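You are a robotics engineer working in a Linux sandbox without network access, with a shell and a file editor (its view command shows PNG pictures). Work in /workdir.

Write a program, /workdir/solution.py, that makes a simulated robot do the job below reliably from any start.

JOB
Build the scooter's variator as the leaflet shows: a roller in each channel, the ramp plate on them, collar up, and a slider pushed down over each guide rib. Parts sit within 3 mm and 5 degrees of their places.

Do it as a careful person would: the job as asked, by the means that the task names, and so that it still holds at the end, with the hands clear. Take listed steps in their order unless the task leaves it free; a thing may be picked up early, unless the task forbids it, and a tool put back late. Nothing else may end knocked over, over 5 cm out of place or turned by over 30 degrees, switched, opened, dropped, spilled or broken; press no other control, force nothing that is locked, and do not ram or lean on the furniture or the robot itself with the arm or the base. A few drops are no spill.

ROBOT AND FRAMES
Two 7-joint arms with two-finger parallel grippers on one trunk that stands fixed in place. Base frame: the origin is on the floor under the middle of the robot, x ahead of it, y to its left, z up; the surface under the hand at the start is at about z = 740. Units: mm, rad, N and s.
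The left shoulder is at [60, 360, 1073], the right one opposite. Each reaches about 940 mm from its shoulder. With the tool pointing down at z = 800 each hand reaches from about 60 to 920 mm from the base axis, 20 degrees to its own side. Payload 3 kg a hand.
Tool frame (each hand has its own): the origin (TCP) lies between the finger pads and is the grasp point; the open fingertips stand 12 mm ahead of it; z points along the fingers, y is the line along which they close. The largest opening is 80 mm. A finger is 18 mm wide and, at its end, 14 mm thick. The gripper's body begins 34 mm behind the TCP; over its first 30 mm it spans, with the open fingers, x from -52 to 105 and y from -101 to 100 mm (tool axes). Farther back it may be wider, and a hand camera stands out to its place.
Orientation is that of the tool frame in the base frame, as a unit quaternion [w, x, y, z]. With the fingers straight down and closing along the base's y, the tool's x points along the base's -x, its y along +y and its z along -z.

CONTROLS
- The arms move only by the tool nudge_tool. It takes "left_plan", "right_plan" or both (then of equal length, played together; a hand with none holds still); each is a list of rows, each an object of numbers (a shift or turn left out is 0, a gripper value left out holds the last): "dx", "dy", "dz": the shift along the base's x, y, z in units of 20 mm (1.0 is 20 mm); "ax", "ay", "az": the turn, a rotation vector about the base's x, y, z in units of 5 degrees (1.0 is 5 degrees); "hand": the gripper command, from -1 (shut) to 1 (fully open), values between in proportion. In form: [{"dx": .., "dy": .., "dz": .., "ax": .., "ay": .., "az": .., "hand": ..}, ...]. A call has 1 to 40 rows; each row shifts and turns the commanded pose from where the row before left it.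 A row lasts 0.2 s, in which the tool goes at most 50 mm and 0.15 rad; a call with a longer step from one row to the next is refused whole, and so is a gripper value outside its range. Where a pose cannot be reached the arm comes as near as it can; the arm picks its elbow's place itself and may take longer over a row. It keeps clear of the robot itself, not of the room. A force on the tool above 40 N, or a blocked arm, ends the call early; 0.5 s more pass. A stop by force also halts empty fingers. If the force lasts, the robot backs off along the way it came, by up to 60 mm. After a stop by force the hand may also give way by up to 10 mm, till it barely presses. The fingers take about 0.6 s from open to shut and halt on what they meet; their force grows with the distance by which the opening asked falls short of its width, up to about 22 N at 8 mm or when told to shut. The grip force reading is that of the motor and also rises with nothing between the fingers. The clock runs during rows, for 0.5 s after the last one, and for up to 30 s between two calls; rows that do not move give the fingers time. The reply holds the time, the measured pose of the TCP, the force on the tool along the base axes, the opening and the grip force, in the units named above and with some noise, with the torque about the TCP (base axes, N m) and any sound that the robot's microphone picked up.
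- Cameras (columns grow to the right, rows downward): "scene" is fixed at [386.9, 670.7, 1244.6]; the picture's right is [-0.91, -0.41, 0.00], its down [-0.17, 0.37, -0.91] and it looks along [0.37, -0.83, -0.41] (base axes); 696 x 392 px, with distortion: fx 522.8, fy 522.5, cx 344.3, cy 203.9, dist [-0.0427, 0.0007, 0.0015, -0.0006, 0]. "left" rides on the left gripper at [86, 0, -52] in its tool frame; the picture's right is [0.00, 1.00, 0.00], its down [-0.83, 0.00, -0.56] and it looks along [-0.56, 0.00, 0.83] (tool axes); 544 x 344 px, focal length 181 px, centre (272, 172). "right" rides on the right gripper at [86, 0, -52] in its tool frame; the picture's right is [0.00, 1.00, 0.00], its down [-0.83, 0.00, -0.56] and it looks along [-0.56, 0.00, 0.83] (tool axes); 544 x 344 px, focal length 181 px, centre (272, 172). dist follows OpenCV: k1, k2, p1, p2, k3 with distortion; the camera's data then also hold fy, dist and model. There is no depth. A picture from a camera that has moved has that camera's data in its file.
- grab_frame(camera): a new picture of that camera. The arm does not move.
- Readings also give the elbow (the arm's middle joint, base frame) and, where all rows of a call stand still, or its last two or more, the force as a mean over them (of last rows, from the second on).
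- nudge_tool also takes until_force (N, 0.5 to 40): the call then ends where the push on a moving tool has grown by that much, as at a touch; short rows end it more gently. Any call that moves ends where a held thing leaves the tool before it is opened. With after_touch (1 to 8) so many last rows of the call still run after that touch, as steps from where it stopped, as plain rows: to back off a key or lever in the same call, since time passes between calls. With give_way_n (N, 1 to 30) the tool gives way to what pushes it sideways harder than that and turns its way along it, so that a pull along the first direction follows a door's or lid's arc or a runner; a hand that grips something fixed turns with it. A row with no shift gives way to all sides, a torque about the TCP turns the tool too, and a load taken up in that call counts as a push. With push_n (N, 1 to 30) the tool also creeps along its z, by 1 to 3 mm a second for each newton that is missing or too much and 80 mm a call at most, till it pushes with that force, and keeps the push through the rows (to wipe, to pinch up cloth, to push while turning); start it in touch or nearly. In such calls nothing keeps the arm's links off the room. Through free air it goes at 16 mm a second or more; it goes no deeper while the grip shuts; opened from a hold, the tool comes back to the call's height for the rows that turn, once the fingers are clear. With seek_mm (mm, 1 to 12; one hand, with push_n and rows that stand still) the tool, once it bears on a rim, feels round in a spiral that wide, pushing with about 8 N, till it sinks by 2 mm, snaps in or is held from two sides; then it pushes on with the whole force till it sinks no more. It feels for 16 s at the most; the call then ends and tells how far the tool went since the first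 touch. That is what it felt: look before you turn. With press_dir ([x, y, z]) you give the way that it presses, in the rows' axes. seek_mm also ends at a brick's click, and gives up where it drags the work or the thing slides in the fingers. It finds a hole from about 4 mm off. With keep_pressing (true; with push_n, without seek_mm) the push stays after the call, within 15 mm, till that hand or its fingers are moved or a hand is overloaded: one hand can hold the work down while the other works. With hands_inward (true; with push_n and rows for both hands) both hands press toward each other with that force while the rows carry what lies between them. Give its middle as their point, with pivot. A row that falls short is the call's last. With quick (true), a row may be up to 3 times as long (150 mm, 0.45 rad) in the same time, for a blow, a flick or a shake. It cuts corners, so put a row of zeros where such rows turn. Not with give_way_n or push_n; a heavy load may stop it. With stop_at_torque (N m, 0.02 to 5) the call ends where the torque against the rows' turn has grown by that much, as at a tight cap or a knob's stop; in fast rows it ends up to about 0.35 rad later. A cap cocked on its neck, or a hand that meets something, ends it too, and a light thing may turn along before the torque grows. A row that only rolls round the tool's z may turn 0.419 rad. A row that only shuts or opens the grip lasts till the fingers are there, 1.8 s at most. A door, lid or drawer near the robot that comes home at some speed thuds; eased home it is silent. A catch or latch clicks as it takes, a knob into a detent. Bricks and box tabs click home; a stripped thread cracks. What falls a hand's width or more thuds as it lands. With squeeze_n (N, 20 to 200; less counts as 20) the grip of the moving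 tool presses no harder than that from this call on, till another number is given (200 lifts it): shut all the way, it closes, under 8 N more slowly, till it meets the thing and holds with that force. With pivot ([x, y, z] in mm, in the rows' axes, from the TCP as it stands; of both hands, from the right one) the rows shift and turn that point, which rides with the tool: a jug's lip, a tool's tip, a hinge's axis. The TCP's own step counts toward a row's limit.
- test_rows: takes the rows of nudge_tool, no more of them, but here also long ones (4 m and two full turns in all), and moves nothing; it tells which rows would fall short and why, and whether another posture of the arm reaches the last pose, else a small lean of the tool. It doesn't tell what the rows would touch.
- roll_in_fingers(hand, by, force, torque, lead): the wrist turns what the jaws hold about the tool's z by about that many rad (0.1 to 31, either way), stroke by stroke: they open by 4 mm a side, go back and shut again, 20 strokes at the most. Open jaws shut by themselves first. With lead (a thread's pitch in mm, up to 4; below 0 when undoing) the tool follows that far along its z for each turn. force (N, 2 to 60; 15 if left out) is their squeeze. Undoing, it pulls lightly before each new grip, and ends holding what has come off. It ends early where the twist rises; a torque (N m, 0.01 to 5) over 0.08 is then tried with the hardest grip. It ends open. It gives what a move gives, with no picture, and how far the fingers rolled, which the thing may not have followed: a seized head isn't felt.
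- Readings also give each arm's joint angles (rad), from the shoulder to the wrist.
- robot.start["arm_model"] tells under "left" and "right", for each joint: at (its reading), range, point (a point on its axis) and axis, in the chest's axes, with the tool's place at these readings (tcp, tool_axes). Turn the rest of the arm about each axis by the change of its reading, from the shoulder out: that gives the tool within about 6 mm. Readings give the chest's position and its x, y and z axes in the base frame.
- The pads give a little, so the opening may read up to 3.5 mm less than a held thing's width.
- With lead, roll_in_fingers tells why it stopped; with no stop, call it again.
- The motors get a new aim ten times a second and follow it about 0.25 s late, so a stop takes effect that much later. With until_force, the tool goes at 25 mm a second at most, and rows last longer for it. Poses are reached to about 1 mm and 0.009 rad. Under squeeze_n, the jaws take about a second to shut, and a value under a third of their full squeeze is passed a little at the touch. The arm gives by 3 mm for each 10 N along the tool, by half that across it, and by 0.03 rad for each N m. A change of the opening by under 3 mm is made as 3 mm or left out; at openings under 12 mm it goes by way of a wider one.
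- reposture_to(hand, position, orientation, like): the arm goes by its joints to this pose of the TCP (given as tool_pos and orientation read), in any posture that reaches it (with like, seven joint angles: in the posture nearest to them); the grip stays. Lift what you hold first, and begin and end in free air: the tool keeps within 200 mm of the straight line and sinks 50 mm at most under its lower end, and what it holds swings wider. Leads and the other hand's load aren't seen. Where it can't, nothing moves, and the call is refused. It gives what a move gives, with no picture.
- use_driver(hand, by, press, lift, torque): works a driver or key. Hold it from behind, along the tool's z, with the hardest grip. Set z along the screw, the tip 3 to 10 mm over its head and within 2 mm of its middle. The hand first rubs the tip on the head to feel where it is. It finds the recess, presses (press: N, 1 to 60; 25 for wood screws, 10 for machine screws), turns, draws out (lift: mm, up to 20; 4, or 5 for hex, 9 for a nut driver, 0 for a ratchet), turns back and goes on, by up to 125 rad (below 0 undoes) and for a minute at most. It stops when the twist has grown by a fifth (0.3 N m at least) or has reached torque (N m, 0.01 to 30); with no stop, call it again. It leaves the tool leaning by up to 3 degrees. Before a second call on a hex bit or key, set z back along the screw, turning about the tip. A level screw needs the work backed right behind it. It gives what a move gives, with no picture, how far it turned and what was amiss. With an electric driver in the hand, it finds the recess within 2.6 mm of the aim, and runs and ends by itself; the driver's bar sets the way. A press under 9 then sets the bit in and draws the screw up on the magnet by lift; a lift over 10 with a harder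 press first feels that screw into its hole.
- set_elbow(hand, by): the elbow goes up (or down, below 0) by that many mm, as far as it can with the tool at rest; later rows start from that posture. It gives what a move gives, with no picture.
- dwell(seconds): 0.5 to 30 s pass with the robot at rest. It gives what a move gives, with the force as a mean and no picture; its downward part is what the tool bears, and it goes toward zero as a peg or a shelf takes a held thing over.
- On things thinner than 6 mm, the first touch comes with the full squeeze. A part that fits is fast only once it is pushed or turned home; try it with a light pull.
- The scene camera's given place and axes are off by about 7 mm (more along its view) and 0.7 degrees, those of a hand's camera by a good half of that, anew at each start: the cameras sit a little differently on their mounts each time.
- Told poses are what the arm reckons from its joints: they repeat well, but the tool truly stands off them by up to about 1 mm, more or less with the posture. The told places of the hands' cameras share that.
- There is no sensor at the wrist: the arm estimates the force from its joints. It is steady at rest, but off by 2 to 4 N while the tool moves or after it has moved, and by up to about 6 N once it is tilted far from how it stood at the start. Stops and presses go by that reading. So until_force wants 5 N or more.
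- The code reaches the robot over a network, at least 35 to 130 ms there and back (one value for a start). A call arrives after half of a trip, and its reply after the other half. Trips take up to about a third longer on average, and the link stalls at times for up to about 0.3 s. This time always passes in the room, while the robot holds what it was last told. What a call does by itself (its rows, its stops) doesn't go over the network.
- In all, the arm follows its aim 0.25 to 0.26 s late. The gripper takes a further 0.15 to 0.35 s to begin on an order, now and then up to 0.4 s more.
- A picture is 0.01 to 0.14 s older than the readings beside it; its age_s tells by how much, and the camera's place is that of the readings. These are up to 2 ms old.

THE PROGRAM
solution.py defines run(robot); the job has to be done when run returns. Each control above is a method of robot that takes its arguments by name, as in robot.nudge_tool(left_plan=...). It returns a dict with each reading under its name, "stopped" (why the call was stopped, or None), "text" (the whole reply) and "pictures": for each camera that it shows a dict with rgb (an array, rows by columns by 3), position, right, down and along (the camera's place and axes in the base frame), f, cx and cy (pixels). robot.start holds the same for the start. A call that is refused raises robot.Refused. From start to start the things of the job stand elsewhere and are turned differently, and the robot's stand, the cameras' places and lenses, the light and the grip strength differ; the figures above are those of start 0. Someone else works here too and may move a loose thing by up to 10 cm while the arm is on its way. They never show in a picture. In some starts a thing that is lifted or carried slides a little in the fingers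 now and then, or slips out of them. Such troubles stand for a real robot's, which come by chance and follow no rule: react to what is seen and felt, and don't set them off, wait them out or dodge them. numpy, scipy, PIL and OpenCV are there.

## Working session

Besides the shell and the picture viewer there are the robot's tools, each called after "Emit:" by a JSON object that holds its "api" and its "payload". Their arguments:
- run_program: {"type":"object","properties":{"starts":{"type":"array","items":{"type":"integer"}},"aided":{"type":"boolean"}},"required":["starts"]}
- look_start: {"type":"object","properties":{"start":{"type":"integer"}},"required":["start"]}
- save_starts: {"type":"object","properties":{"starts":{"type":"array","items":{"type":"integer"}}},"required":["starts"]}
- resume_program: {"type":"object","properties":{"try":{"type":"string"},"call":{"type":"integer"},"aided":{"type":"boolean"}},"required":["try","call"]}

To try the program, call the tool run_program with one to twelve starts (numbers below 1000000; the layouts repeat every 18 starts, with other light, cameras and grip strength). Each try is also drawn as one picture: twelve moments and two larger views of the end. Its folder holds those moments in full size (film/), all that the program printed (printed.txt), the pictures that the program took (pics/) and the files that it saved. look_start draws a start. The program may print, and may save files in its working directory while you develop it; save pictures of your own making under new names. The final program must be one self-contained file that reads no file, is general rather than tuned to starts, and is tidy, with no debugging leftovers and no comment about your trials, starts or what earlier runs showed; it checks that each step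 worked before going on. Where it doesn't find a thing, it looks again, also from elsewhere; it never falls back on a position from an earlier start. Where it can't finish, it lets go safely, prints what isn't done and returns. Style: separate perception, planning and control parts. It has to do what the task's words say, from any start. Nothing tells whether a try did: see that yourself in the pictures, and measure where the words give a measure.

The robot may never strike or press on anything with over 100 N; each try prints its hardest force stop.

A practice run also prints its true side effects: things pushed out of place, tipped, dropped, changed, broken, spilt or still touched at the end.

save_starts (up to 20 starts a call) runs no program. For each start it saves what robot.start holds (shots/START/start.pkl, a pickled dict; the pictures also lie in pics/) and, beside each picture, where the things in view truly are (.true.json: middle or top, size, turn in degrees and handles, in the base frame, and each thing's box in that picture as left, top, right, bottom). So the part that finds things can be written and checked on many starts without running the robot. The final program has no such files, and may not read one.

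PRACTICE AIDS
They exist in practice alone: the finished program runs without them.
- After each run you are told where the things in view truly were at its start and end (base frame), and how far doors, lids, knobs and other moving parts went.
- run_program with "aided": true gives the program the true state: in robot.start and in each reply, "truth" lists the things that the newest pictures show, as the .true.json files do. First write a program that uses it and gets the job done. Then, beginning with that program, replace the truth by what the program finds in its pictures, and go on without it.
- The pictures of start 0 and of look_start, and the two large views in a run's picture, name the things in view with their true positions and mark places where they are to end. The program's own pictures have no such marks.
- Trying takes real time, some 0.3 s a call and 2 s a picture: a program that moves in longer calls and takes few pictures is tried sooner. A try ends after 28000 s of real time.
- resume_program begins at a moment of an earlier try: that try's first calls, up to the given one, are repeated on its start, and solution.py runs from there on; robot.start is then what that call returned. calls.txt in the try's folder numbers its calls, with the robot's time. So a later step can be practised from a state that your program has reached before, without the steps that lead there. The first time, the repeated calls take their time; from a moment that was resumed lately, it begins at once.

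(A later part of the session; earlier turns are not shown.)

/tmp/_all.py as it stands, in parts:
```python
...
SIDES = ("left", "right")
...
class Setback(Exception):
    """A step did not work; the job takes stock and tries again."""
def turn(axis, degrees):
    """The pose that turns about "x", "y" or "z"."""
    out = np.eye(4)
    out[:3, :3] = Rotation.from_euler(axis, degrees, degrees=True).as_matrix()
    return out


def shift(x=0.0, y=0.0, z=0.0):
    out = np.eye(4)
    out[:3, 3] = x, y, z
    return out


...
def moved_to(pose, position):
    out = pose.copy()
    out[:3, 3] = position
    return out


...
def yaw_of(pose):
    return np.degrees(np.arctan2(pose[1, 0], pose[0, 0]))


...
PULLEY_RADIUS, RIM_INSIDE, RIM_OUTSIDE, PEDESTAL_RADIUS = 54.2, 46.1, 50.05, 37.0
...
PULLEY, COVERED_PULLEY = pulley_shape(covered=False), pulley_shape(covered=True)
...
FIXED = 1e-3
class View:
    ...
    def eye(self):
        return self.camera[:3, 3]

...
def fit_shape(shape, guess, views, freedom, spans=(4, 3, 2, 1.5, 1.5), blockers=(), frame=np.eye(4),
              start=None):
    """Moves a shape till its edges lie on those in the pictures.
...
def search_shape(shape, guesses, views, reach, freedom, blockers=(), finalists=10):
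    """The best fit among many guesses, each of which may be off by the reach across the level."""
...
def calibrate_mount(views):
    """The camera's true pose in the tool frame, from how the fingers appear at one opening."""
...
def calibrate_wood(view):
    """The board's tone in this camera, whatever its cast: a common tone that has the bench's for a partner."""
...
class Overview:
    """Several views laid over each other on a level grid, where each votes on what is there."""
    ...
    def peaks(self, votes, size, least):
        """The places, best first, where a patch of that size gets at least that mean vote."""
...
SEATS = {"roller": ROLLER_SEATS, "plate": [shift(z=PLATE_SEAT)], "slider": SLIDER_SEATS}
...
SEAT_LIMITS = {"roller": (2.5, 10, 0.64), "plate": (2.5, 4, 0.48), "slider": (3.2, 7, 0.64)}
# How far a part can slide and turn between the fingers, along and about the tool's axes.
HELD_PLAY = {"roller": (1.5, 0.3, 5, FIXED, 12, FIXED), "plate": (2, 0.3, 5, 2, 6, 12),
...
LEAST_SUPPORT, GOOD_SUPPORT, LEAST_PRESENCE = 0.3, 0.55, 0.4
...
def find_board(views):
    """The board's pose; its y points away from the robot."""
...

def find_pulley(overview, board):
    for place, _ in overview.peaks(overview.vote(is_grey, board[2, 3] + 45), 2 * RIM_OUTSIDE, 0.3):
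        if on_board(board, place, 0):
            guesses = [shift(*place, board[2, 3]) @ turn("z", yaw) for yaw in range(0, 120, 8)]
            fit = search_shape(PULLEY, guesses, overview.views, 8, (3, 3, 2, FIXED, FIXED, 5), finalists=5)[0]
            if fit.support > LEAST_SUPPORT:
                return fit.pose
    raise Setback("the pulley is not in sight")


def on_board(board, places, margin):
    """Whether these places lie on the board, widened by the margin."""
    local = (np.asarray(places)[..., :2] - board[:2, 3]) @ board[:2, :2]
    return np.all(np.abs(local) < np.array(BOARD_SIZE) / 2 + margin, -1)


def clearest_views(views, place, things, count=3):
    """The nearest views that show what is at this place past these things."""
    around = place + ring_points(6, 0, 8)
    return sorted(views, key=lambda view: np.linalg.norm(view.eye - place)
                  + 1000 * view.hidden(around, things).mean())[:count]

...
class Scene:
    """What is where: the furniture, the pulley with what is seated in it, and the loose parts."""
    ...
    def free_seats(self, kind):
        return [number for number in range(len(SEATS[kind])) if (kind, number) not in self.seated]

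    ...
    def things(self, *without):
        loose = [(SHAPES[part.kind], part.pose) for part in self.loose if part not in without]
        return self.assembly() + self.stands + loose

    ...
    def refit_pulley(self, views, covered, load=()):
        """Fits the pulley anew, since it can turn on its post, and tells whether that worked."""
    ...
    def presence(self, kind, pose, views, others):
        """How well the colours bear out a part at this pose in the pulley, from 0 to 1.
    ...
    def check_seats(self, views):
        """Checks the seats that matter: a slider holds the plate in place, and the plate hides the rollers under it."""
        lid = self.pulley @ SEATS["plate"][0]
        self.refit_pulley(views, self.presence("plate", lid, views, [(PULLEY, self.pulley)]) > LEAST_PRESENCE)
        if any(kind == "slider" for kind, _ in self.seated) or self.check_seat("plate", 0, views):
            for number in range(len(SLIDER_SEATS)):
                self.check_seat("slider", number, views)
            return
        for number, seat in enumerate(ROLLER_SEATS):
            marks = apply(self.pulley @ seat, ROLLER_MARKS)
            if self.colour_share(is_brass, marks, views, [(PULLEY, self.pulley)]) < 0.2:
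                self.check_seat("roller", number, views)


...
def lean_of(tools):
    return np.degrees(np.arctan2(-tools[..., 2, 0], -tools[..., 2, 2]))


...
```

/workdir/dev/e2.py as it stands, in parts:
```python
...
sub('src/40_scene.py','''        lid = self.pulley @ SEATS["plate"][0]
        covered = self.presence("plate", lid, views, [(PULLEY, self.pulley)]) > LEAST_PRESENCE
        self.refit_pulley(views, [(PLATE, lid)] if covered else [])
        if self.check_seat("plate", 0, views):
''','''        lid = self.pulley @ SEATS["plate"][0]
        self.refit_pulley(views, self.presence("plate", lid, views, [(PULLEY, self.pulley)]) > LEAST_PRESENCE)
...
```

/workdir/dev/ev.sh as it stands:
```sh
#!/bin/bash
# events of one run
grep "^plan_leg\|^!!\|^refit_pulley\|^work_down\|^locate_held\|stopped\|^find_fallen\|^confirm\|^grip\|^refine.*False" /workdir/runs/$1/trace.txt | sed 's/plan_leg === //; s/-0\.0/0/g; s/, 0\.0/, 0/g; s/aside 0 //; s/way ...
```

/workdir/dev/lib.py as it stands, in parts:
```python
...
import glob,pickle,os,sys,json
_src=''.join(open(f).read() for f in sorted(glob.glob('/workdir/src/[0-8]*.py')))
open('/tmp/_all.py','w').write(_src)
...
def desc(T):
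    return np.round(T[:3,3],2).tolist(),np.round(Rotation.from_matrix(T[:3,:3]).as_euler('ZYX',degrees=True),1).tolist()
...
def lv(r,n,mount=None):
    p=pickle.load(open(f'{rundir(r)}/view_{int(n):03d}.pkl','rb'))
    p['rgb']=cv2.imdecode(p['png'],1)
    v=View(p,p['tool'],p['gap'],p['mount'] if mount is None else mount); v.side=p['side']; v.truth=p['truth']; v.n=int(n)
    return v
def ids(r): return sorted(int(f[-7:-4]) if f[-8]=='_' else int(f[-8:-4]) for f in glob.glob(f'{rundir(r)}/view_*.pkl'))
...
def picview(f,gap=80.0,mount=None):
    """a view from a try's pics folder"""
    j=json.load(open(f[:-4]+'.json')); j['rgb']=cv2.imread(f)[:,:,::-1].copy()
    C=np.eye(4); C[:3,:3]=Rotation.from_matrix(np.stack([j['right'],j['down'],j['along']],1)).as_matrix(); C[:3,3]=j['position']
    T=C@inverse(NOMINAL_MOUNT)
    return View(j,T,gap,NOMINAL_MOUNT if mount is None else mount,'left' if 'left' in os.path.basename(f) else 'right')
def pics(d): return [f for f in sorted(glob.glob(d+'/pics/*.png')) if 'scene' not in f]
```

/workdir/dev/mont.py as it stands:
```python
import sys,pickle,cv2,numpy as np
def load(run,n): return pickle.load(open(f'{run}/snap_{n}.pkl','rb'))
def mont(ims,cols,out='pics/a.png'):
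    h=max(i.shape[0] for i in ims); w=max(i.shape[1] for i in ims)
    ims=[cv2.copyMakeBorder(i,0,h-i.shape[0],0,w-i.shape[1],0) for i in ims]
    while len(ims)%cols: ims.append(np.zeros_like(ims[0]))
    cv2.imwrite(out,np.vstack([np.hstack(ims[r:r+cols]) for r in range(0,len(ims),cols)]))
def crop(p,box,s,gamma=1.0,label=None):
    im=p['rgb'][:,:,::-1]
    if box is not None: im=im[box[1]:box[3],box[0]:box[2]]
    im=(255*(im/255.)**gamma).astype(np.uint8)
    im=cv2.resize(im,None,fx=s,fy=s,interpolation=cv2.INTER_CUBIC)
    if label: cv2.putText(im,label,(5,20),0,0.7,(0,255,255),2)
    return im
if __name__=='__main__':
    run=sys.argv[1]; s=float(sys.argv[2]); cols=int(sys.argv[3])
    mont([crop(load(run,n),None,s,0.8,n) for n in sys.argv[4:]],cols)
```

View /workdir/dev/o.png

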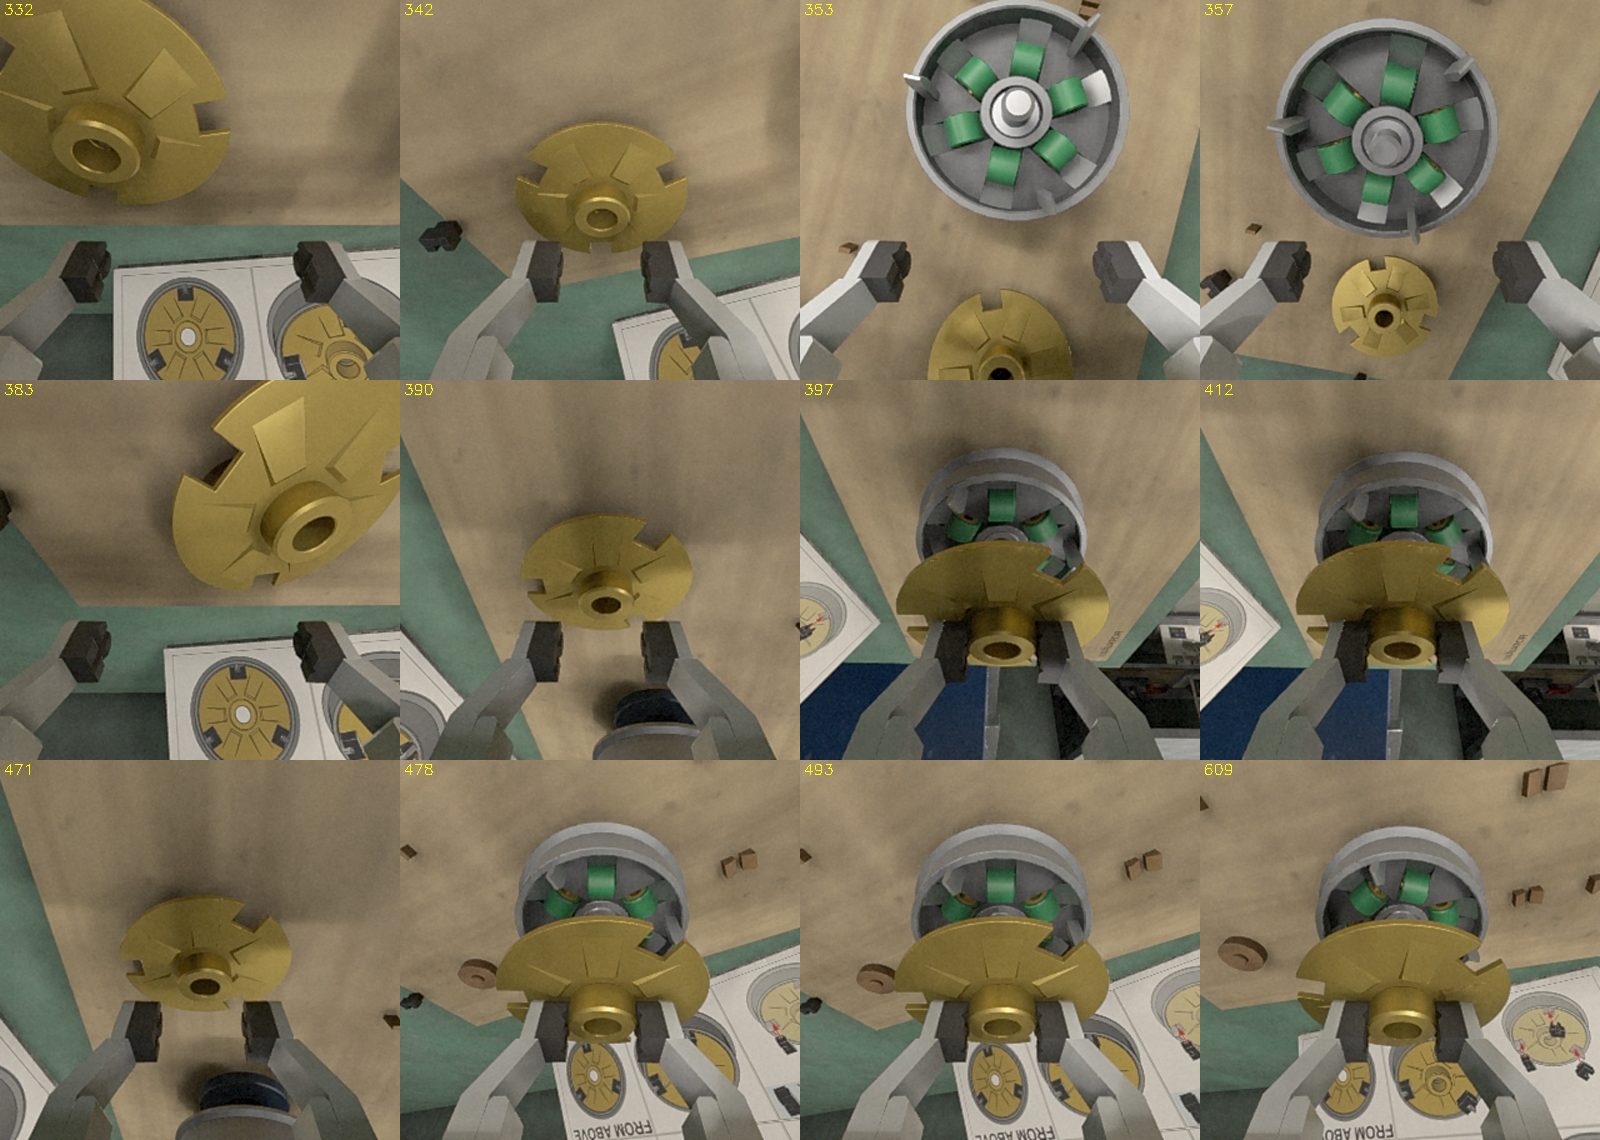

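```bash
cd /workdir && dev/ev.sh 050_start308 170 | head -70; grep -n "calibrate" runs/050_start308/trace.txt
```

```text
roller left w14 from ([798.9, 44.3, 768.6], [89.5, 0, 0]) seat 4 cost 10.9 lean 10->20 target [768. -78. 805.]  (3.4s)
confirm True x1 ([798.8, 44.8, 768.9], [89.0, 0, 0]) sup 0.81 
grip found ([798.8, 44.8, 768.9], [89.0, 0, 0]) held ([-3.9, 0, 14.5], [180.0, 0, 180.0]) plan [-3.5, 0, 14.0] 
refit_pulley True ([768.5, -50.5, 754.5], [0, 0, 0]) sup 0.49 (1.5s)
refit_pulley True ([768.3, -50.7, 754.3], [1.2, 0, 0]) sup 0.66 (3.1s)
roller left w14 from ([798.3, 99.1, 768.3], [87.6, 0, 0]) seat 0 cost 11.3 lean -0->-25 target [792. -36. 806.]  (2.8s)
confirm True x1 ([798.3, 99.3, 768.2], [89.3, 0, 0]) sup 0.74 
grip found ([798.3, 99.3, 768.2], [89.3, 0, 0]) held ([3.9, 0, 15.0], [0.0, 0, 180.0]) plan [3.5, 0, 15.0] 
refit_pulley True ([768.5, -51.1, 754.5], [-11.4, 0, 0]) sup 0.43 
roller right w14 from ([718.9, 99.6, 768.2], [89.9, 0, 0]) seat 1 cost 10.9 lean 5->-5 target [774. -24. 805.]  (2.5s)
confirm True x2 ([717.8, 101.1, 767.3], [89.3, 0, 0]) sup 0.60 
confirm True x1 ([717.9, 101.5, 767.6], [89.5, 0, 0]) sup 0.84 
grip found ([717.9, 101.5, 767.6], [89.5, 0, 0]) held ([-7.0, 0, 14.8], [180.0, 0, 180.0]) plan [-6.5, 0, 14.0] 
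refit_pulley True ([768.3, -48.5, 754.0], [-10.8, 0, 0]) sup 0.53 (1.6s)
roller left w14 from ([719.2, 154.6, 768.3], [89.5, 0, 0]) seat 3 cost 10.0 lean 0->5 target [742. -58. 805.]  (1.9s)
confirm True x1 ([718.2, 154.1, 768.3], [89.5, 0, 0]) sup 0.77 
grip found ([718.2, 154.1, 768.3], [89.5, 0, 0]) held ([6.8, 0, 14.5], [0.0, 0, 180.0]) plan [6.5, 0, 14.0] 
refit_pulley True ([769.1, -50.9, 754.6], [-11.3, 0, 0]) sup 0.58 (1.5s)
roller left w14 from ([798.9, 154.1, 768.4], [91.1, 0, 0]) seat 2 cost 9.6 lean -0->5 target [748. -33. 805.]  
confirm True x1 ([798.3, 154.4, 768.3], [90.6, 0, 0]) sup 0.85 
grip found ([798.3, 154.4, 768.3], [90.6, 0, 0]) held ([6.8, 0, 14.5], [0.0, 0, 180.0]) plan [6.5, 0, 14.0] 
  #178 t348.3 l n20 d[-46.1, -184.2, 57.6]   -> [769.4, 42.1, 833.1] F[0.8, -0.7, -0.4] gap 0.0 34.5 j3 0.0 stopped in row 13 (left hand): the held thing left the tool 
!! aim_at_seat the roller slipped out of the fingers
!! assemble the roller slipped out of the fingers
refit_pulley True ([768.6, -50.5, 754.2], [-2.4, 0, 0]) sup 0.66 (3.2s)
refine slider False ([798.7, -329.1, 748.1], [-20.0, 0, 0]) (3.8s)
roller left w14 from ([770.5, 66.6, 761.5], [115.4, 0, 0]) seat 2 cost 9.7 lean -0->5 target [745. -36. 805.]  
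confirm True x2 ([771.7, 65.8, 761.1], [108.8, 0, 0]) sup 0.30 
confirm True x1 ([772.0, 62.5, 761.4], [113.5, 0, 0]) sup 0.76 
grip found ([772.0, 62.5, 761.4], [113.5, 0, 0]) held ([6.5, 0, 14.1], [180.0, 0, 180.0]) plan [6.5, 0, 14.0] 
refit_pulley True ([768.8, -50.4, 754.4], [-2.5, 0, 0]) sup 0.57 (1.7s)
roller right w14 from ([718.3, 44.4, 768.5], [90.1, 0, 0]) seat 5 cost 9.6 lean -0->0 target [792. -65. 805.]  
confirm True x2 ([717.7, 46.1, 766.9], [89.6, 0, 0]) sup 0.64 
confirm True x1 ([717.7, 46.3, 767.2], [89.8, 0, 0]) sup 0.77 
grip found ([717.7, 46.3, 767.2], [89.8, 0, 0]) held ([5.3, 0, 15.4], [0.0, 0, 180.0]) plan [5.0, 0, 15.0] 
refit_pulley True ([767.7, -48.1, 753.1], [-1.8, 0, 0]) sup 0.47 (1.8s)
refit_pulley True ([768.1, -49.4, 753.4], [-2.1, 0, 0]) sup 0.64 (3.5s)
plate right w28 from ([802.8, -213.9, 763.3], [100.5, 0, 0]) seat 0 cost 4.9 lean -0->-0 target [768. -49. 806.]  
confirm True x1 ([803.6, -213.9, 764.0], [100.4, 0, 0]) sup 0.62 
grip found ([803.6, -213.9, 764.0], [100.4, 0, 0]) held ([-0.2, 0, 17.8], [-165.0, 0, -180.0]) plan [0, 0, 18.0] 
refit_pulley True ([768.9, -48.2, 753.6], [-2.0, 0, 0]) sup 0.54 (1.7s)
  #288 t581.3 r n9 d[0.0, 0, -14.0]  {'until_force': 8} -> [768.8, -48.2, 838.7] F[-0.3, -0.7, 1.9] gap 26.9 44.1 j3 -0.1 stopped in row 5 (right hand):  
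work_down False [ 0.1 -0.3 14.6] 
!! assemble the plate did not go down onto the rollers
refit_pulley True ([768.5, -48.3, 753.7], [-2.0, 0, 0]) sup 0.56 (1.6s)
refit_pulley True ([768.4, -49.0, 753.8], [-2.2, 0, 0]) sup 0.63 (3.2s)
plate right w28 from ([803.4, -213.8, 763.4], [-19.5, 0, 0]) seat 0 cost 4.9 lean 0->-0 target [768. -49. 807.]  
confirm True x1 ([803.1, -213.4, 763.5], [-19.6, 0, 0]) sup 0.65 
grip found ([803.1, -213.4, 763.5], [-19.6, 0, 0]) held ([0.1, 0, 17.7], [180.0, 0, 180.0]) plan [0, 0, 18.0] 
refit_pulley True ([768.5, -48.3, 753.2], [-2.2, 0, 0]) sup 0.56 (1.7s)
  #351 t727.7 r n9 d[0.0, 0, -14.0]  {'until_force': 8} -> [768.4, -48.0, 838.3] F[0.0, -1.1, 0.8] gap 27.5 44.2 j3 0.2 stopped in row 6 (right hand):  
work_down False [-0.3  0.3 14.5] 
!! assemble the plate did not go down onto the rollers
locate_held SLID plate [-0.4  0.   2.4] [-0.  -0.1  5. ] 
refit_pulley True ([768.2, -48.4, 753.5], [-2.0, 0, 0]) sup 0.57 (1.8s)
refit_pulley True ([768.2, -48.8, 753.3], [-2.1, 0, 0]) sup 0.60 (3.4s)
plate right w28 from ([803.2, -214.4, 763.7], [-19.8, 0, 0]) seat 0 cost 4.9 lean -0->0 target [768. -49. 806.]  
confirm True x1 ([803.1, -213.9, 763.2], [-19.9, 0, 0]) sup 0.65 
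grip found ([803.1, -213.9, 763.2], [-19.9, 0, 0]) held ([0.1, 0, 18.7], [-135.0, 0, -180.0]) plan [0, 0, 18.0] 
  #413 t870.6 r n24 d[-34.5, 165.1, 73.2]   -> [792.3, -161.7, 828.4] F[0.1, 0.1, -1.1] gap 0.0 34.4 j3 0.3 stopped in row 10 (right hand): the held thing left the tool 
!! aim_at_seat the plate slipped out of the fingers
!! assemble the plate slipped out of the fingers
7:calibrate_wood left [ 0.195 -0.355  0.   ] 
8:calibrate_wood right [ 0.165 -0.325  0.   ] 
28:calibrate_mount ([0.3, 4.9, 2.8], [-0.3, -0.2, 0.2]) 0.90 
29:calibrate_mount ([-0.5, -0.5, 4.7], [-0.0, -0.2, 0.2]) 0.94 
```

```bash
cd /workdir && ls runs | sed 's/_start.*//' | sort | uniq -c | tail -16 | tr '\n' ' '; cat > dev/t90.py <<'E'
import sys; sys.path.insert(0,'/workdir/dev')
from lib import *
def load(d):
    V=[picview(f) for f in pics(d) if not os.path.basename(f).startswith('000')]
    first=V[:8]; M={};W={}
    for s in SIDES:
        own=[v for v in first if v.side==s]; M[s]=calibrate_mount(own)[0]; W[s]=calibrate_wood(own[0])
    for v in V: v.mount=M[v.side]; v.wood=W[v.side]
    return V
if __name__=='__main__':
  for d in sys.argv[1:]:
    V=load(d); first=V[:8]
    board=find_board(first); ov=Overview(first,board,board[:2,3],(300,560))
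    P=find_pulley(ov,board)
    out=[]
    base=moved_to(turn('z',60),P[:3,3])
    for a in (0,60):
        f=fit_shape(PULLEY,base@turn('z',a),first,(3,3,2,FIXED,FIXED,5),(3,2,1.5,1.5)); out.append('%.3f/%.0f'%(f.support,f.merit))
    print(os.path.basename(d),'found %.1f'%yaw_of(P),'true/false',out,flush=True)
E
(timeout 560 python -u dev/t90.py runs/049_start30[0-5] > /tmp/a.txt &  timeout 560 python -u dev/t90.py runs/049_start30[6-9] runs/049_start31* runs/050_start308 > /tmp/b.txt; wait); cat /tmp/a.txt /tmp/b.txt
```

```text
      4 029       4 030       8 031      12 032      12 033       5 034      12 035       1 036       1 037       1 038      12 039      12 040      12 041      12 048      12 049       3 050 049_start300 found 60.4 true/false ['0.532/2141', '0.469/1393']
049_start301 found 60.0 true/false ['0.585/2831', '0.532/2181']
049_start302 found 60.2 true/false ['0.620/3134', '0.550/2342']
049_start303 found 60.0 true/false ['0.659/3736', '0.589/2879']
049_start304 found 60.1 true/false ['0.630/3310', '0.558/2476']
049_start305 found 59.5 true/false ['0.534/2054', '0.479/1441']
049_start306 found 59.6 true/false ['0.470/1416', '0.432/970']
049_start307 found 61.3 true/false ['0.433/951', '0.400/570']
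049_start308 found 60.9 true/false ['0.435/994', '0.403/617']
049_start309 found 59.9 true/false ['0.667/3727', '0.587/2815']
049_start310 found 59.8 true/false ['0.563/2520', '0.501/1799']
049_start311 found 60.1 true/false ['0.451/1169', '0.410/695']
050_start308 found 61.6 true/false ['0.412/734', '0.382/376']
```

```bash
cd /workdir && cat > dev/t91.py <<'E'
import sys; sys.path.insert(0,'/workdir/dev')
from lib import *
r='50_308'
I=ids(r); V=[lv(r,i) for i in I[:8]]; M={}
for i in I[8:]:
    v=lv(r,i); M.setdefault(v.side,v.mount)
for v in V: v.mount=M[v.side]
for v in V[:2]:
    w=calibrate_wood(v)
    for u in V:
        if u.side==v.side: u.wood=w
board=find_board(V); ov=Overview(V,board,board[:2,3],(300,560))
print(desc(board))
for place,vote in ov.peaks(ov.vote(is_grey, board[2, 3] + 45), 2 * RIM_OUTSIDE, 0.3):
    print(place,vote)
    guesses = [shift(*place, board[2, 3]) @ turn("z", yaw) for yaw in range(0, 120, 8)]
    F=search_shape(PULLEY, guesses, V, 8, (3, 3, 2, FIXED, FIXED, 5), finalists=15)
    for f in F: print(desc(f.pose),'%.3f %.0f'%(f.support,f.merit))
    F=search_shape(PULLEY, guesses, V, 8, (3, 3, 2, FIXED, FIXED, 5), finalists=5)
    print()
    for f in F: print(desc(f.pose),'%.3f %.0f'%(f.support,f.merit))
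    break
P=F[0].pose
for v in V:
    o=[fit_shape(PULLEY,P@turn('z',a),[v],(3,3,2,FIXED,FIXED,5),(3,2,1.5,1.5)) for a in (0,60)]
    print(v.side,[(desc(f.pose)[0],'%.2f %.0f'%(f.support,f.merit)) for f in o])
E
timeout 560 python -u dev/t91.py
```

```text
([743.12, -50.42, 752.49], [-90.0, -0.0, 0.0])
[1041.62284872  109.58068997] 0.8565544486045837
([1032.44, 102.41, 752.52], [95.7, 0.0, 0.0]) 0.213 -66
([1035.11, 101.95, 751.9], [66.2, -0.0, -0.0]) 0.202 -68
([1038.46, 99.36, 752.39], [84.8, -0.0, -0.0]) 0.192 -68
([1032.72, 107.12, 751.0], [3.5, -0.0, 0.0]) 0.201 -73
([1032.49, 107.29, 750.98], [73.4, -0.0, 0.0]) 0.194 -75
([1048.01, 100.9, 751.82], [82.5, -0.0, 0.0]) 0.136 -76
([1035.13, 102.2, 752.07], [48.7, -0.0, -0.0]) 0.180 -77
([1035.34, 108.21, 752.18], [98.3, -0.0, -0.0]) 0.178 -78
([1039.97, 99.97, 751.44], [49.2, -0.0, 0.0]) 0.168 -78
([1035.61, 115.54, 753.06], [28.1, -0.0, 0.0]) 0.153 -80
([1034.44, 115.21, 752.64], [20.2, 0.0, 0.0]) 0.161 -80
([1039.14, 101.28, 751.57], [-3.9, -0.0, 0.0]) 0.164 -81
([1031.61, 109.68, 751.49], [106.0, -0.0, 0.0]) 0.169 -87
([1034.33, 111.38, 751.54], [21.1, -0.0, 0.0]) 0.152 -88
([1033.75, 110.94, 751.71], [39.4, 0.0, 0.0]) 0.141 -94

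([1035.11, 101.95, 751.9], [66.2, -0.0, -0.0]) 0.202 -68
([1038.46, 99.36, 752.39], [84.8, -0.0, -0.0]) 0.192 -68
([1034.44, 115.21, 752.64], [20.2, 0.0, 0.0]) 0.161 -80
([1039.14, 101.28, 751.57], [-3.9, -0.0, 0.0]) 0.164 -81
([1034.33, 111.38, 751.54], [21.1, -0.0, 0.0]) 0.152 -88
left [([1034.18, 101.92, 751.32], '0.20 -60'), ([1034.52, 101.93, 751.31], '0.18 -66')]
right [([1033.88, 103.29, 751.43], '0.36 1'), ([1033.86, 103.75, 751.63], '0.30 -4')]
right [([1035.11, 101.95, 751.9], '0.00 -0'), ([1035.11, 101.95, 751.9], '0.00 -0')]
right [([1035.11, 101.95, 751.9], '0.00 -0'), ([1035.11, 101.95, 751.9], '0.00 -0')]
right [([1035.11, 101.95, 751.9], '0.00 -0'), ([1035.11, 101.95, 751.9], '0.00 -0')]
right [([1035.11, 101.95, 751.9], '0.00 -0'), ([1035.11, 101.95, 751.9], '0.00 -0')]
left [([1035.11, 101.95, 751.9], '0.00 -0'), ([1035.11, 101.95, 751.9], '0.00 -0')]
left [([1035.11, 101.95, 751.9], '0.00 -0'), ([1035.11, 101.95, 751.9], '0.00 -0')]
```

```bash
cd /workdir && sed -i 's/^    print(place,vote)/    if not on_board(board,place,0): continue\n    print(place,vote)/' dev/t91.py && timeout 560 python -u dev/t91.py
```

```text
([743.12, -50.42, 752.49], [-90.0, -0.0, 0.0])
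[765.62284872 -47.91931003] 0.8441029191017151
([767.94, -50.17, 754.39], [0.6, 0.0, 0.0]) 0.415 761
([768.0, -50.04, 754.03], [61.8, 0.0, -0.0]) 0.410 705
([768.08, -49.17, 753.25], [58.8, -0.0, 0.0]) 0.354 49
([768.37, -51.23, 753.93], [4.9, 0.0, 0.0]) 0.343 -85
([768.23, -50.98, 754.14], [39.9, 0.0, 0.0]) 0.342 -90
([768.23, -51.02, 754.15], [88.0, -0.0, 0.0]) 0.342 -92
([768.32, -51.2, 753.98], [47.7, -0.0, 0.0]) 0.322 -328
([768.08, -50.47, 753.88], [23.3, 0.0, 0.0]) 0.311 -453
([768.22, -50.52, 753.9], [96.6, -0.0, 0.0]) 0.310 -468
([768.4, -50.35, 753.37], [81.7, 0.0, 0.0]) 0.278 -849
([768.34, -50.36, 753.41], [103.1, 0.0, 0.0]) 0.273 -896
([769.38, -49.05, 752.47], [114.8, -0.0, -0.0]) 0.273 -897
([768.65, -48.89, 752.55], [31.8, 0.0, -0.0]) 0.265 -988
([768.7, -48.84, 752.53], [16.4, 0.0, -0.0]) 0.260 -1045
([769.7, -49.77, 752.46], [71.0, -0.0, 0.0]) 0.250 -1172

([767.94, -50.17, 754.39], [0.6, 0.0, 0.0]) 0.415 761
([768.0, -50.04, 754.03], [61.8, 0.0, -0.0]) 0.410 705
([768.08, -49.17, 753.25], [58.8, -0.0, 0.0]) 0.354 49
([768.37, -51.23, 753.93], [4.9, 0.0, 0.0]) 0.343 -85
([769.38, -49.05, 752.47], [114.8, -0.0, -0.0]) 0.273 -897
left [([768.54, -51.0, 753.53], '0.75 330'), ([768.53, -50.95, 753.59], '0.80 375')]
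right [([768.09, -47.11, 753.75], '0.70 343'), ([768.12, -47.1, 753.69], '0.76 388')]
right [([767.78, -47.93, 754.16], '0.63 390'), ([767.8, -47.94, 754.17], '0.74 547')]
right [([768.09, -47.89, 753.54], '0.63 481'), ([768.05, -47.91, 753.58], '0.69 607')]
right [([767.29, -49.36, 752.95], '0.58 508'), ([767.32, -49.33, 752.95], '0.65 647')]
right [([766.49, -48.69, 752.22], '0.62 473'), ([766.57, -48.79, 752.3], '0.75 684')]
left [([768.91, -51.49, 753.65], '0.68 421'), ([768.85, -51.35, 753.75], '0.79 571')]
left [([768.02, -51.29, 753.96], '0.68 512'), ([768.04, -51.27, 753.98], '0.77 683')]
```

```bash
cd /workdir && cat dev/sub.py | head -30; ls src; python - <<'E'
import sys; sys.path.insert(0,'dev')
import glob
def sub(a,b):
    hits=[f for f in glob.glob('src/[0-8]*.py') if a in open(f).read()]
    assert len(hits)==1,(hits,a)
    s=open(hits[0]).read(); assert s.count(a)==1; open(hits[0],'w').write(s.replace(a,b))
sub('''def find_pulley(overview, board):
    for place, _ in overview.peaks(overview.vote(is_grey, board[2, 3] + 45), 2 * RIM_OUTSIDE, 0.3):
        if on_board(board, place, 0):
            guesses = [shift(*place, board[2, 3]) @ turn("z", yaw) for yaw in range(0, 120, 8)]
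            fit = search_shape(PULLEY, guesses, overview.views, 8, (3, 3, 2, FIXED, FIXED, 5), finalists=5)[0]
            if fit.support > LEAST_SUPPORT:
                return fit.pose
    raise Setback("the pulley is not in sight")
''','''def find_pulley(overview, board):
    """Each arm's views are searched apart, as the two arms may disagree by more than a rib is wide."""
    for place, _ in overview.peaks(overview.vote(is_grey, board[2, 3] + 45), 2 * RIM_OUTSIDE, 0.3):
        if on_board(board, place, 0):
            guesses = [shift(*place, board[2, 3]) @ turn("z", yaw) for yaw in range(0, 120, 6)]
            fits = [search_shape(PULLEY, guesses, [view for view in overview.views if view.side == side], 8,
                                 PULLEY_PLAY, finalists=6)[0] for side in SIDES]
            fit = max(fits, key=lambda fit: fit.merit)
            if fit.support > LEAST_SUPPORT:
                return matched_to_ribs(fit.pose, overview.views)
    raise Setback("the pulley is not in sight")


def matched_to_ribs(pulley, views, blockers=()):
    """Of the two poses, 60 degrees apart, that the pulley's channels allow, the one that its ribs bear out."""
    poses, merits = np.array([np.eye(4), turn("z", 60)]), np.zeros(2)
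    for view in views:
        seen = fit_shape(PULLEY, pulley, [view], PULLEY_PLAY, blockers=blockers).pose
        merits += [fit_shape(PULLEY, pose, [view], PULLEY_PLAY, (1.5, 1.5), blockers).merit for pose in seen @ poses]
    return pulley @ poses[merits.argmax()]
''')
sub('''# How far a part can slide and turn between the fingers, along and about the tool's axes.''','''PULLEY_PLAY = (3, 3, 2, FIXED, FIXED, 5)
# How far a part can slide and turn between the fingers, along and about the tool's axes.''')
sub('''        self.refit_pulley(views, self.presence("plate", lid, views, [(PULLEY, self.pulley)]) > LEAST_PRESENCE)
''','''        covered = self.presence("plate", lid, views, [(PULLEY, self.pulley)]) > LEAST_PRESENCE
        if self.refit_pulley(views, covered) and not covered and self.free_seats("plate"):
            self.pulley = matched_to_ribs(self.pulley, views, self.things()[1:])
''')
E
cat > dev/t92.py <<'E'
import sys; sys.path.insert(0,'/workdir/dev')
from lib import *
import time
def margin(pulley,views,blockers=()):
    poses=np.array([np.eye(4), turn("z", 60)]); out=[]
    for view in views:
        seen = fit_shape(PULLEY, pulley, [view], PULLEY_PLAY, blockers=blockers).pose
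        m=[fit_shape(PULLEY, pose, [view], PULLEY_PLAY, (1.5, 1.5), blockers).merit for pose in seen @ poses]
        out.append(round(m[0]-m[1]))
    return out
for d in sys.argv[1:]:
    V=[picview(f) for f in pics(d) if not os.path.basename(f).startswith('000')]
    first=V[:8]; M={};W={}
    for s in SIDES:
        own=[v for v in first if v.side==s]; M[s]=calibrate_mount(own)[0]; W[s]=calibrate_wood(own[0])
    for v in V: v.mount=M[v.side]; v.wood=W[v.side]
    try:
        t=time.time(); sc=Scene(first); t=time.time()-t
    except Setback as e: print(d,e); continue
    P=sc.pulley.copy()
    tops=[i for i,v in enumerate(V[8:],8) if abs(v.eye[2]-P[2,3]-160)<9 and abs(v.eye[0]-P[0,3])<9 and abs(abs(v.eye[1]-P[1,3])-28)<10]
    res=[]
    for a,b in zip(tops,tops[1:]):
        if b==a+1:
            vs=[V[a],V[b]]
            if sc.presence('plate',sc.pulley@SEATS['plate'][0],vs,[(PULLEY,sc.pulley)])<LEAST_PRESENCE:
                sc.refit_pulley(vs,False)
                res.append((round(yaw_of(sc.pulley)),margin(sc.pulley,vs)))
    print(os.path.basename(d),desc(P)[0],'%.1f'%yaw_of(P),'%.0fs'%t,margin(P,first),res[:3],flush=True)
E
(timeout 560 python -u dev/t92.py runs/049_start* runs/050_start308 runs/048_start1* > /tmp/a.txt 2>&1 &  timeout 560 python -u dev/t92.py runs/040_start* runs/041_start* > /tmp/b.txt 2>&1; wait); cat /tmp/a.txt /tmp/b.txt
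```

```text
def sub(p,a,b,cnt=1):
    p='/workdir/'+p
    s=open(p).read(); assert a in s,(p,a); open(p,'w').write(s.replace(a,b,cnt))
def between(p,a,b,new):
    p='/workdir/'+p
    s=open(p).read(); i=s.index(a); j=s.index(b,i) if b else len(s); open(p,'w').write(s[:i]+new+s[j:])
00_head.py
10_shapes.py
20_vision.py
30_finding.py
40_scene.py
50_planning.py
55_routes.py
70_control.py
80_job.py
049_start300 [767.79, -49.0, 754.79] 59.9 6s [44, 58, 157, 150, 129, 188, 164, 140] [(60, [174, 215]), (60, [185, 172])]
049_start301 [768.52, -101.71, 753.88] 60.1 6s [74, 60, 149, 135, 112, 167, 163, 201] [(60, [226, 173])]
049_start302 [769.28, 0.32, 754.25] 60.2 5s [52, 57, 163, 166, 126, 180, 181, 123] [(67, [171, 172])]
049_start303 [769.72, -149.71, 754.56] 60.0 6s [67, 47, 203, 135, 117, 132, 156, 182] [(60, [242, 188])]
049_start304 [769.07, 50.15, 754.23] 60.2 5s [34, 53, 157, 176, 109, 204, 167, 115] [(60, [205, 173])]
049_start305 [769.71, -49.05, 754.37] 59.7 5s [47, 33, 116, 105, 103, 157, 150, 207] [(60, [147, 144]), (60, [148, 163]), (59, [213, 216])]
049_start306 [770.68, -50.82, 754.34] 59.6 5s [51, 57, 142, 121, 112, 155, 161, 178] [(60, [188, 219])]
049_start307 [768.26, 0.23, 754.55] 60.1 5s [39, 58, 169, 170, 97, 169, 136, 107] [(59, [128, 234])]
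049_start308 [768.49, -52.42, 753.08] 60.0 5s [53, 44, 48, 20, 56, 203, 143, 155] [(60, [216, 176]), (62, [201, 206]), (62, [202, 164])]
049_start309 [769.73, -50.1, 754.26] 60.0 5s [72, 46, 180, 106, 119, 170, 172, 183] [(60, [164, 193]), (60, [175, 156])]
049_start310 [768.11, 48.31, 754.19] 59.8 5s [48, 48, 157, 150, 110, 186, 197, 122] [(60, [193, 189])]
049_start311 [770.39, 50.41, 754.58] 59.5 5s [35, 46, 140, 185, 111, 162, 104, 89] [(61, [177, 175])]
050_start308 [768.36, -52.08, 753.25] 59.9 5s [48, 46, 38, 7, -22, 204, 148, 173] [(61, [203, 233]), (58, [196, 191]), (58, [234, 196])]
048_start1019 [767.96, -51.74, 754.32] 59.8 5s [58, 32, 165, 108, 102, 109, 206, 185] [(60, [166, 180]), (60, [170, 147])]
048_start1032 [769.8, -49.25, 754.58] 60.1 5s [64, 51, 168, 124, 102, 172, 167, 187] [(60, [195, 233]), (58, [184, 218])]
048_start1038 [767.5, -50.01, 754.6] 60.2 6s [61, 60, 184, 151, 138, 192, 188, 153] [(60, [209, 135]), (60, [157, 221])]
048_start1056 [770.14, -51.39, 754.3] 60.0 6s [40, 50, 180, 127, 130, 159, 146, 122] [(60, [119, 216]), (60, [159, 195]), (60, [181, 202])]
048_start1062 [769.05, -48.41, 754.42] 60.1 5s [59, 52, 177, 124, 131, 169, 174, 163] [(55, [183, 172])]
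048_start1067 [769.86, 50.49, 755.01] 59.8 5s [42, 53, 146, 178, 116, 183, 150, 91] [(59, [208, 194])]
048_start1077 [769.86, -149.02, 754.4] 60.1 5s [47, 54, 183, 143, 121, 175, 161, 134] [(60, [199, 177])]
048_start1086 [769.6, -49.6, 754.63] 60.1 5s [73, 50, 127, 115, 100, 196, 203, 153] [(61, [189, 211])]
048_start1096 [769.2, 49.57, 754.64] 59.9 5s [43, 52, 159, 141, 128, 203, 135, 109] [(60, [170, 166]), (60, [185, 180])]
048_start1104 [769.42, -51.41, 754.53] 60.0 5s [47, 48, 186, 137, 133, 170, 136, 145] [(60, [138, 160])]
048_start1109 [767.94, -51.28, 753.92] 60.1 5s [60, 37, 186, 116, 130, 152, 188, 188] [(59, [220, 202])]
040_start200 [769.21, -51.25, 754.64] 60.1 6s [42, 54, 201, 138, 133, 179, 138, 171] [(60, [224, 187])]
040_start201 [769.43, -48.39, 754.34] 60.1 6s [66, 54, 187, 125, 134, 145, 147, 193] [(60, [185, 211]), (60, [195, 211]), (60, [226, 197])]
040_start202 [769.77, 50.2, 753.95] 60.0 5s [50, 64, 201, 141, 125, 165, 162, 107] [(60, [215, 177])]
040_start203 [767.99, 49.88, 754.74] 59.8 6s [37, 64, 179, 162, 108, 129, 164, 80] [(59, [165, 142])]
040_start204 [768.9, -49.12, 754.67] 60.3 5s [49, 57, 205, 119, 128, 167, 145, 183] [(60, [229, 189])]
040_start205 [768.55, -48.75, 754.51] 59.5 5s [53, 43, 188, 143, 131, 169, 157, 127] [(60, [176, 203]), (60, [191, 204])]
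040_start206 [768.78, -150.2, 754.81] 60.0 5s [69, 27, 158, 125, 113, 156, 169, 185] [(60, [184, 162])]
040_start207 [768.72, 0.09, 754.2] 59.8 5s [57, 69, 199, 178, 133, 173, 172, 118] [(60, [224, 204]), (60, [183, 196])]
040_start208 [767.2, 0.84, 754.21] 60.2 5s [56, 48, 178, 120, 121, 174, 167, 162] [(63, [194, 234])]
040_start209 [768.3, -51.0, 754.94] 59.9 6s [62, 45, 153, 128, 117, 183, 177, 204] [(60, [192, 149])]
040_start210 [769.66, -51.47, 755.03] 59.9 6s [51, 51, 161, 122, 118, 184, 179, 132] [(60, [180, 174]), (60, [167, 143]), (60, [137, 178])]
040_start211 [769.15, -99.94, 755.65] 60.0 5s [69, 25, 137, 116, 90, 117, 141, 188] [(60, [195, 205]), (60, [190, 169])]
041_start212 [768.28, 0.05, 754.69] 60.1 5s [63, 56, 186, 140, 145, 148, 183, 182] [(61, [203, 181])]
041_start213 [769.0, -148.76, 754.56] 60.0 5s [85, 51, 184, 128, 118, 171, 181, 125] [(60, [175, 203])]
041_start214 [768.65, 49.3, 753.44] 59.6 5s [48, 57, 49, 41, 31, 77, 42, 60] []
041_start215 [769.82, -49.21, 754.55] 60.2 5s [79, 52, 150, 128, 142, 186, 172, 186] [(60, [192, 149]), (60, [222, 155])]
041_start216 [769.05, -50.51, 754.45] 60.0 5s [71, 34, 144, 119, 102, 176, 160, 211] [(57, [166, 193])]
041_start217 [768.4, -0.91, 754.51] 59.9 5s [50, 42, 128, 169, 111, 166, 143, 130] [(60, [199, 224]), (60, [254, 215])]
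041_start218 [770.42, -49.95, 753.25] 60.1 5s [54, 35, 178, 109, 121, 170, 179, 149] []
041_start219 [769.42, -49.04, 753.36] 59.8 6s [53, 52, 165, 160, 139, 182, 170, 141] [(60, [184, 202]), (60, [196, 152]), (60, [199, 186])]
041_start220 [769.16, 49.66, 754.49] 60.0 5s [37, 45, 138, 198, 112, 158, 143, 85] [(60, [184, 129]), (60, [127, 168]), (60, [153, 153])]
041_start221 [768.81, 49.63, 755.02] 59.9 5s [58, 67, 189, 163, 119, 207, 166, 135] [(60, [175, 188])]
041_start222 [769.24, -51.13, 754.39] 60.1 5s [52, 56, 197, 128, 150, 170, 9, 151] [(60, [190, 194])]
041_start223 [768.61, -50.98, 754.9] 60.0 5s [59, 40, 162, 125, 111, 171, 173, 201] [(60, [196, 197]), (60, [165, 167])]
```

```bash
cd /workdir && cat > dev/t93.py <<'E'
import sys; sys.path.insert(0,'/workdir/dev')
from lib import *
d=sys.argv[1]; lo=int(sys.argv[2])
for f in pics(d):
    v=picview(f); n=int(os.path.basename(f)[:3])
    if n>lo: print(os.path.basename(f)[:5], v.tool[:3,3].round(0).astype(int).tolist(), '%.0f/%.0f'%(yaw_of(v.tool@turn('y',180)),lean_of(v.tool)),end=' | ')
print()
E
python dev/t93.py runs/049_start310 290; echo; python dev/t93.py runs/049_start305 380
```

```text
297_r [734, 47, 868] -176/-0 | 304_r [715, 20, 830] -180/-25 | 308_r [714, 76, 831] 180/-25 | 311_r [673, -73, 871] -0/-20 | 315_r [749, -73, 866] 180/-25 | 319_l [672, 119, 871] -0/-20 | 322_l [672, 309, 871] 0/-20 | 325_l [748, 309, 866] 180/-25 | 329_l [748, 119, 865] 180/-25 | 334_r [769, -217, 789] 0/0 | 337_r [769, -147, 789] 0/-0 | 342_l [663, 148, 790] -20/-0 | 345_l [639, 81, 789] -20/0 | 348_l [599, 132, 800] -47/-0 | 357_l [730, 46, 858] 4/-0 | 374_l [731, 49, 854] -1/0 | 385_l [713, 77, 830] -180/-25 | 389_l [714, 21, 830] -180/-25 | 393_l [711, 169, 871] -0/-20 | 396_l [789, 169, 866] -180/-25 | 400_r [712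, -212, 871] 0/-20 | 403_r [713, -23, 871] 0/-20 | 406_r [789, -22, 866] 180/-25 | 409_r [789, -213, 866] 180/-25 | 413_r [693, 14, 866] -180/-0 | 416_r [693, 83, 866] 180/-0 | 419_r [561, 80, 789] -160/-0 | 422_r [537, 146, 789] -160/0 | 428_l [662, 147, 790] -20/0 | 431_l [639, 82, 790] -20/0 | 435_l [599, 132, 801] -47/-0 | 442_l [731, 46, 859] 4/0 | 454_l [731, 48, 852] -0/-0 | 459_r [694, -58, 816] -180/-0 | 462_r [694, 11, 815] 180/0 | 466_r [773, -23, 797] 112/15 | 481_r [559, 37, 789] 120/0 | 484_r [619, 72, 788] 120/0 | 488_l [678, 25, 790] -20/-0 | 491_l [654, -41, 790] -20/0 | 494_l [615, 10, 801] -179/-0 | 501_l [789, 81, 859] -120/-0 | 512_l [787, 82, 852] -119/-0 | 517_r [710, -177, 794] 136/-38 | 532_r [655, -123, 789] -20/0 | 536_r [680, -58, 788] -20/-0 | 539_r [623, -72, 795] -1/-37 | 552_r [655, -44, 789] -20/0 | 555_r [679, 21, 788] -20/-0 | 560_l [678, 24, 790] -20/-0 | 563_l [654, -43, 790] -20/0 | 566_l [614, 10, 802] -89/8 | 576_l [734, 16, 840] -120/-15 | 580_l [729, -19, 830] -135/-25 | 583_l [696, 49, 870] -0/-20 | 586_l [696, 239, 872] -0/-20 | 589_l [773, 239, 866] -180/-25 | 592_l [773, 48, 866] 180/-25 | 596_r [697, -143, 871] -0/-20 | 599_r [775, -143, 865] -180/-25 | 602_r [586, -26, 789] 180/0 | 606_r [588, 43, 789] 180/0 | 609_r [642, 9, 797] 7/-0 | 621_r [559, 38, 788] 120/0 | 624_r [619, 72, 788] 120/-0 | 628_l [679, 23, 790] -20/-0 | 633_l [654, -42, 789] -20/-0 | 636_l [613, 8, 802] 0/7 | 643_l [788, 16, 858] -60/8 | 653_l [787, 16, 853] -60/7 | 657_l [778, 115, 822] 75/-35 | 660_l [786, 88, 841] 75/-15 | 

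383_r [788, -88, 842] -75/-15 | 387_r [664, -63, 789] -20/-0 | 390_r [641, -129, 789] -20/-0 | 393_r [601, -78, 801] -38/-0 | 401_r [788, -82, 859] 119/-0 | 420_r [788, -82, 852] 119/-0 | 430_r [779, -116, 821] -75/-35 | 433_r [787, -88, 841] -75/-15 | 437_r [698, -239, 871] -0/-20 | 440_r [698, -48, 872] -0/-20 | 443_r [774, -49, 866] -180/-25 | 446_r [775, -238, 867] 180/-25 | 450_l [697, 140, 872] -0/-20 | 453_l [774, 140, 866] 180/-25 | 457_l [561, -26, 790] 160/-0 | 460_l [537, -92, 789] 160/0 | 465_r [656, -112, 790] 0/-0 | 468_r [657, -42, 789] -1/-0 | 471_r [602, -77, 801] -37/-0 | 478_r [789, -82, 858] 120/0 | 489_r [788, -82, 853] 120/-0 | 492_r [608, 73, 790] 140/0 | 495_r [563, 20, 789] 140/-0 | 498_r [627, 11, 801] 60/-0 | 505_r [731, -50, 858] -180/0 | 516_r [731, -48, 852] 180/-0 | 520_r [714, -77, 830] -180/-25 | 523_r [713, -21, 831] -180/-25 | 529_l [580, 22, 782] -4/-0 | 541_l [561, 105, 790] 180/0 | 544_l [562, 35, 789] -180/-0 | 547_l [615, 60, 795] -92/-45 | 562_l [671, 65, 789] -0/-0 | 565_l [670, -5, 789] -0/0 | 570_r [672, -5, 789] -0/-0 | 573_r [671, 66, 789] -0/0 | 576_r [617, 30, 803] 89/7 | 586_r [735, -16, 842] 120/-15 | 589_r [730, 18, 830] 135/-25 | 592_r [673, -169, 872] -0/-20 | 595_r [749, -169, 867] 180/-25 | 599_l [671, 20, 871] -0/-20 | 602_l [672, 210, 871] -0/-21 | 605_l [749, 210, 867] -180/-25 | 609_l [749, 20, 866] 180/-25 | 612_l [612, 54, 790] 180/-0 | 615_l [612, -16, 789] -180/0 | 618_l [673, 18, 796] -9/0 | 630_l [640, 10, 788] -100/-0 | 633_l [572, 23, 789] -100/-0 | 637_l [617, 59, 795] -90/-45 | 649_l [670, 65, 789] -0/-0 | 652_l [670, -5, 789] -0/-0 | 656_r [671, -5, 790] 0/-0 | 659_r [671, 66, 790] -0/-0 | 662_r [617, 30, 802] 89/7 | 669_r [789, -16, 858] 59/8 | 680_r [789, -16, 854] 59/7 | 684_r [779, -116, 822] -75/-35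 | 687_r [788, -87, 841] -75/-15 | 690_r [781, -115, 822] -75/-35 | 693_r [788, -88, 841] -75/-15 | 
```

```bash
cd /workdir && python - <<'E'
import sys; sys.path.insert(0,'dev')
from lib import *
ims=[]
for d,n in (('310','348_left'),('310','357_left'),('310','374_left'),('310','435_left'),('310','442_left'),('310','501_left'),('305','393_right'),('305','401_right'),('305','420_right'),('305','471_right'),('305','478_right'),('305','489_right')):
    f=f'runs/049_start{d}/pics/{n}.png'
    im=cv2.imread(f)[150:300,192:352]; im=(255*(im/255.)**0.55).astype(np.uint8); im=cv2.resize(im,None,fx=2.5,fy=2.5,interpolation=cv2.INTER_CUBIC); cv2.putText(im,d+' '+n,(3,14),0,0.5,(0,255,255),1); ims.append(im)
cv2.imwrite('dev/o.png',np.vstack([np.hstack(ims[i:i+3]) for i in (0,3,6,9)]))
E
sed -n '335,362p' runs/049_start310/calls.txt | tr '\n' ';'
```

```text
335 630.8 s nudge_tool;336 632.8 s nudge_tool;337 635.3 s nudge_tool;338 641.4 s nudge_tool;339 642.8 s nudge_tool;340 643.8 s dwell;341 643.8 s grab_frame;342 645.5 s nudge_tool;343 646.5 s nudge_tool;344 647.5 s dwell;345 647.5 s grab_frame;346 657.6 s nudge_tool;347 658.6 s dwell;348 658.7 s grab_frame;349 665.1 s nudge_tool;350 666.2 s dwell;351 666.2 s grab_frame;352 672.5 s nudge_tool;353 676.5 s nudge_tool;354 677.6 s dwell;355 677.6 s grab_frame;356 680.3 s nudge_tool;357 681.3 s dwell;358 681.4 s grab_frame;359 687.8 s nudge_tool;360 688.9 s dwell;361 688.9 s grab_frame;362 691.7 s nudge_tool;
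```

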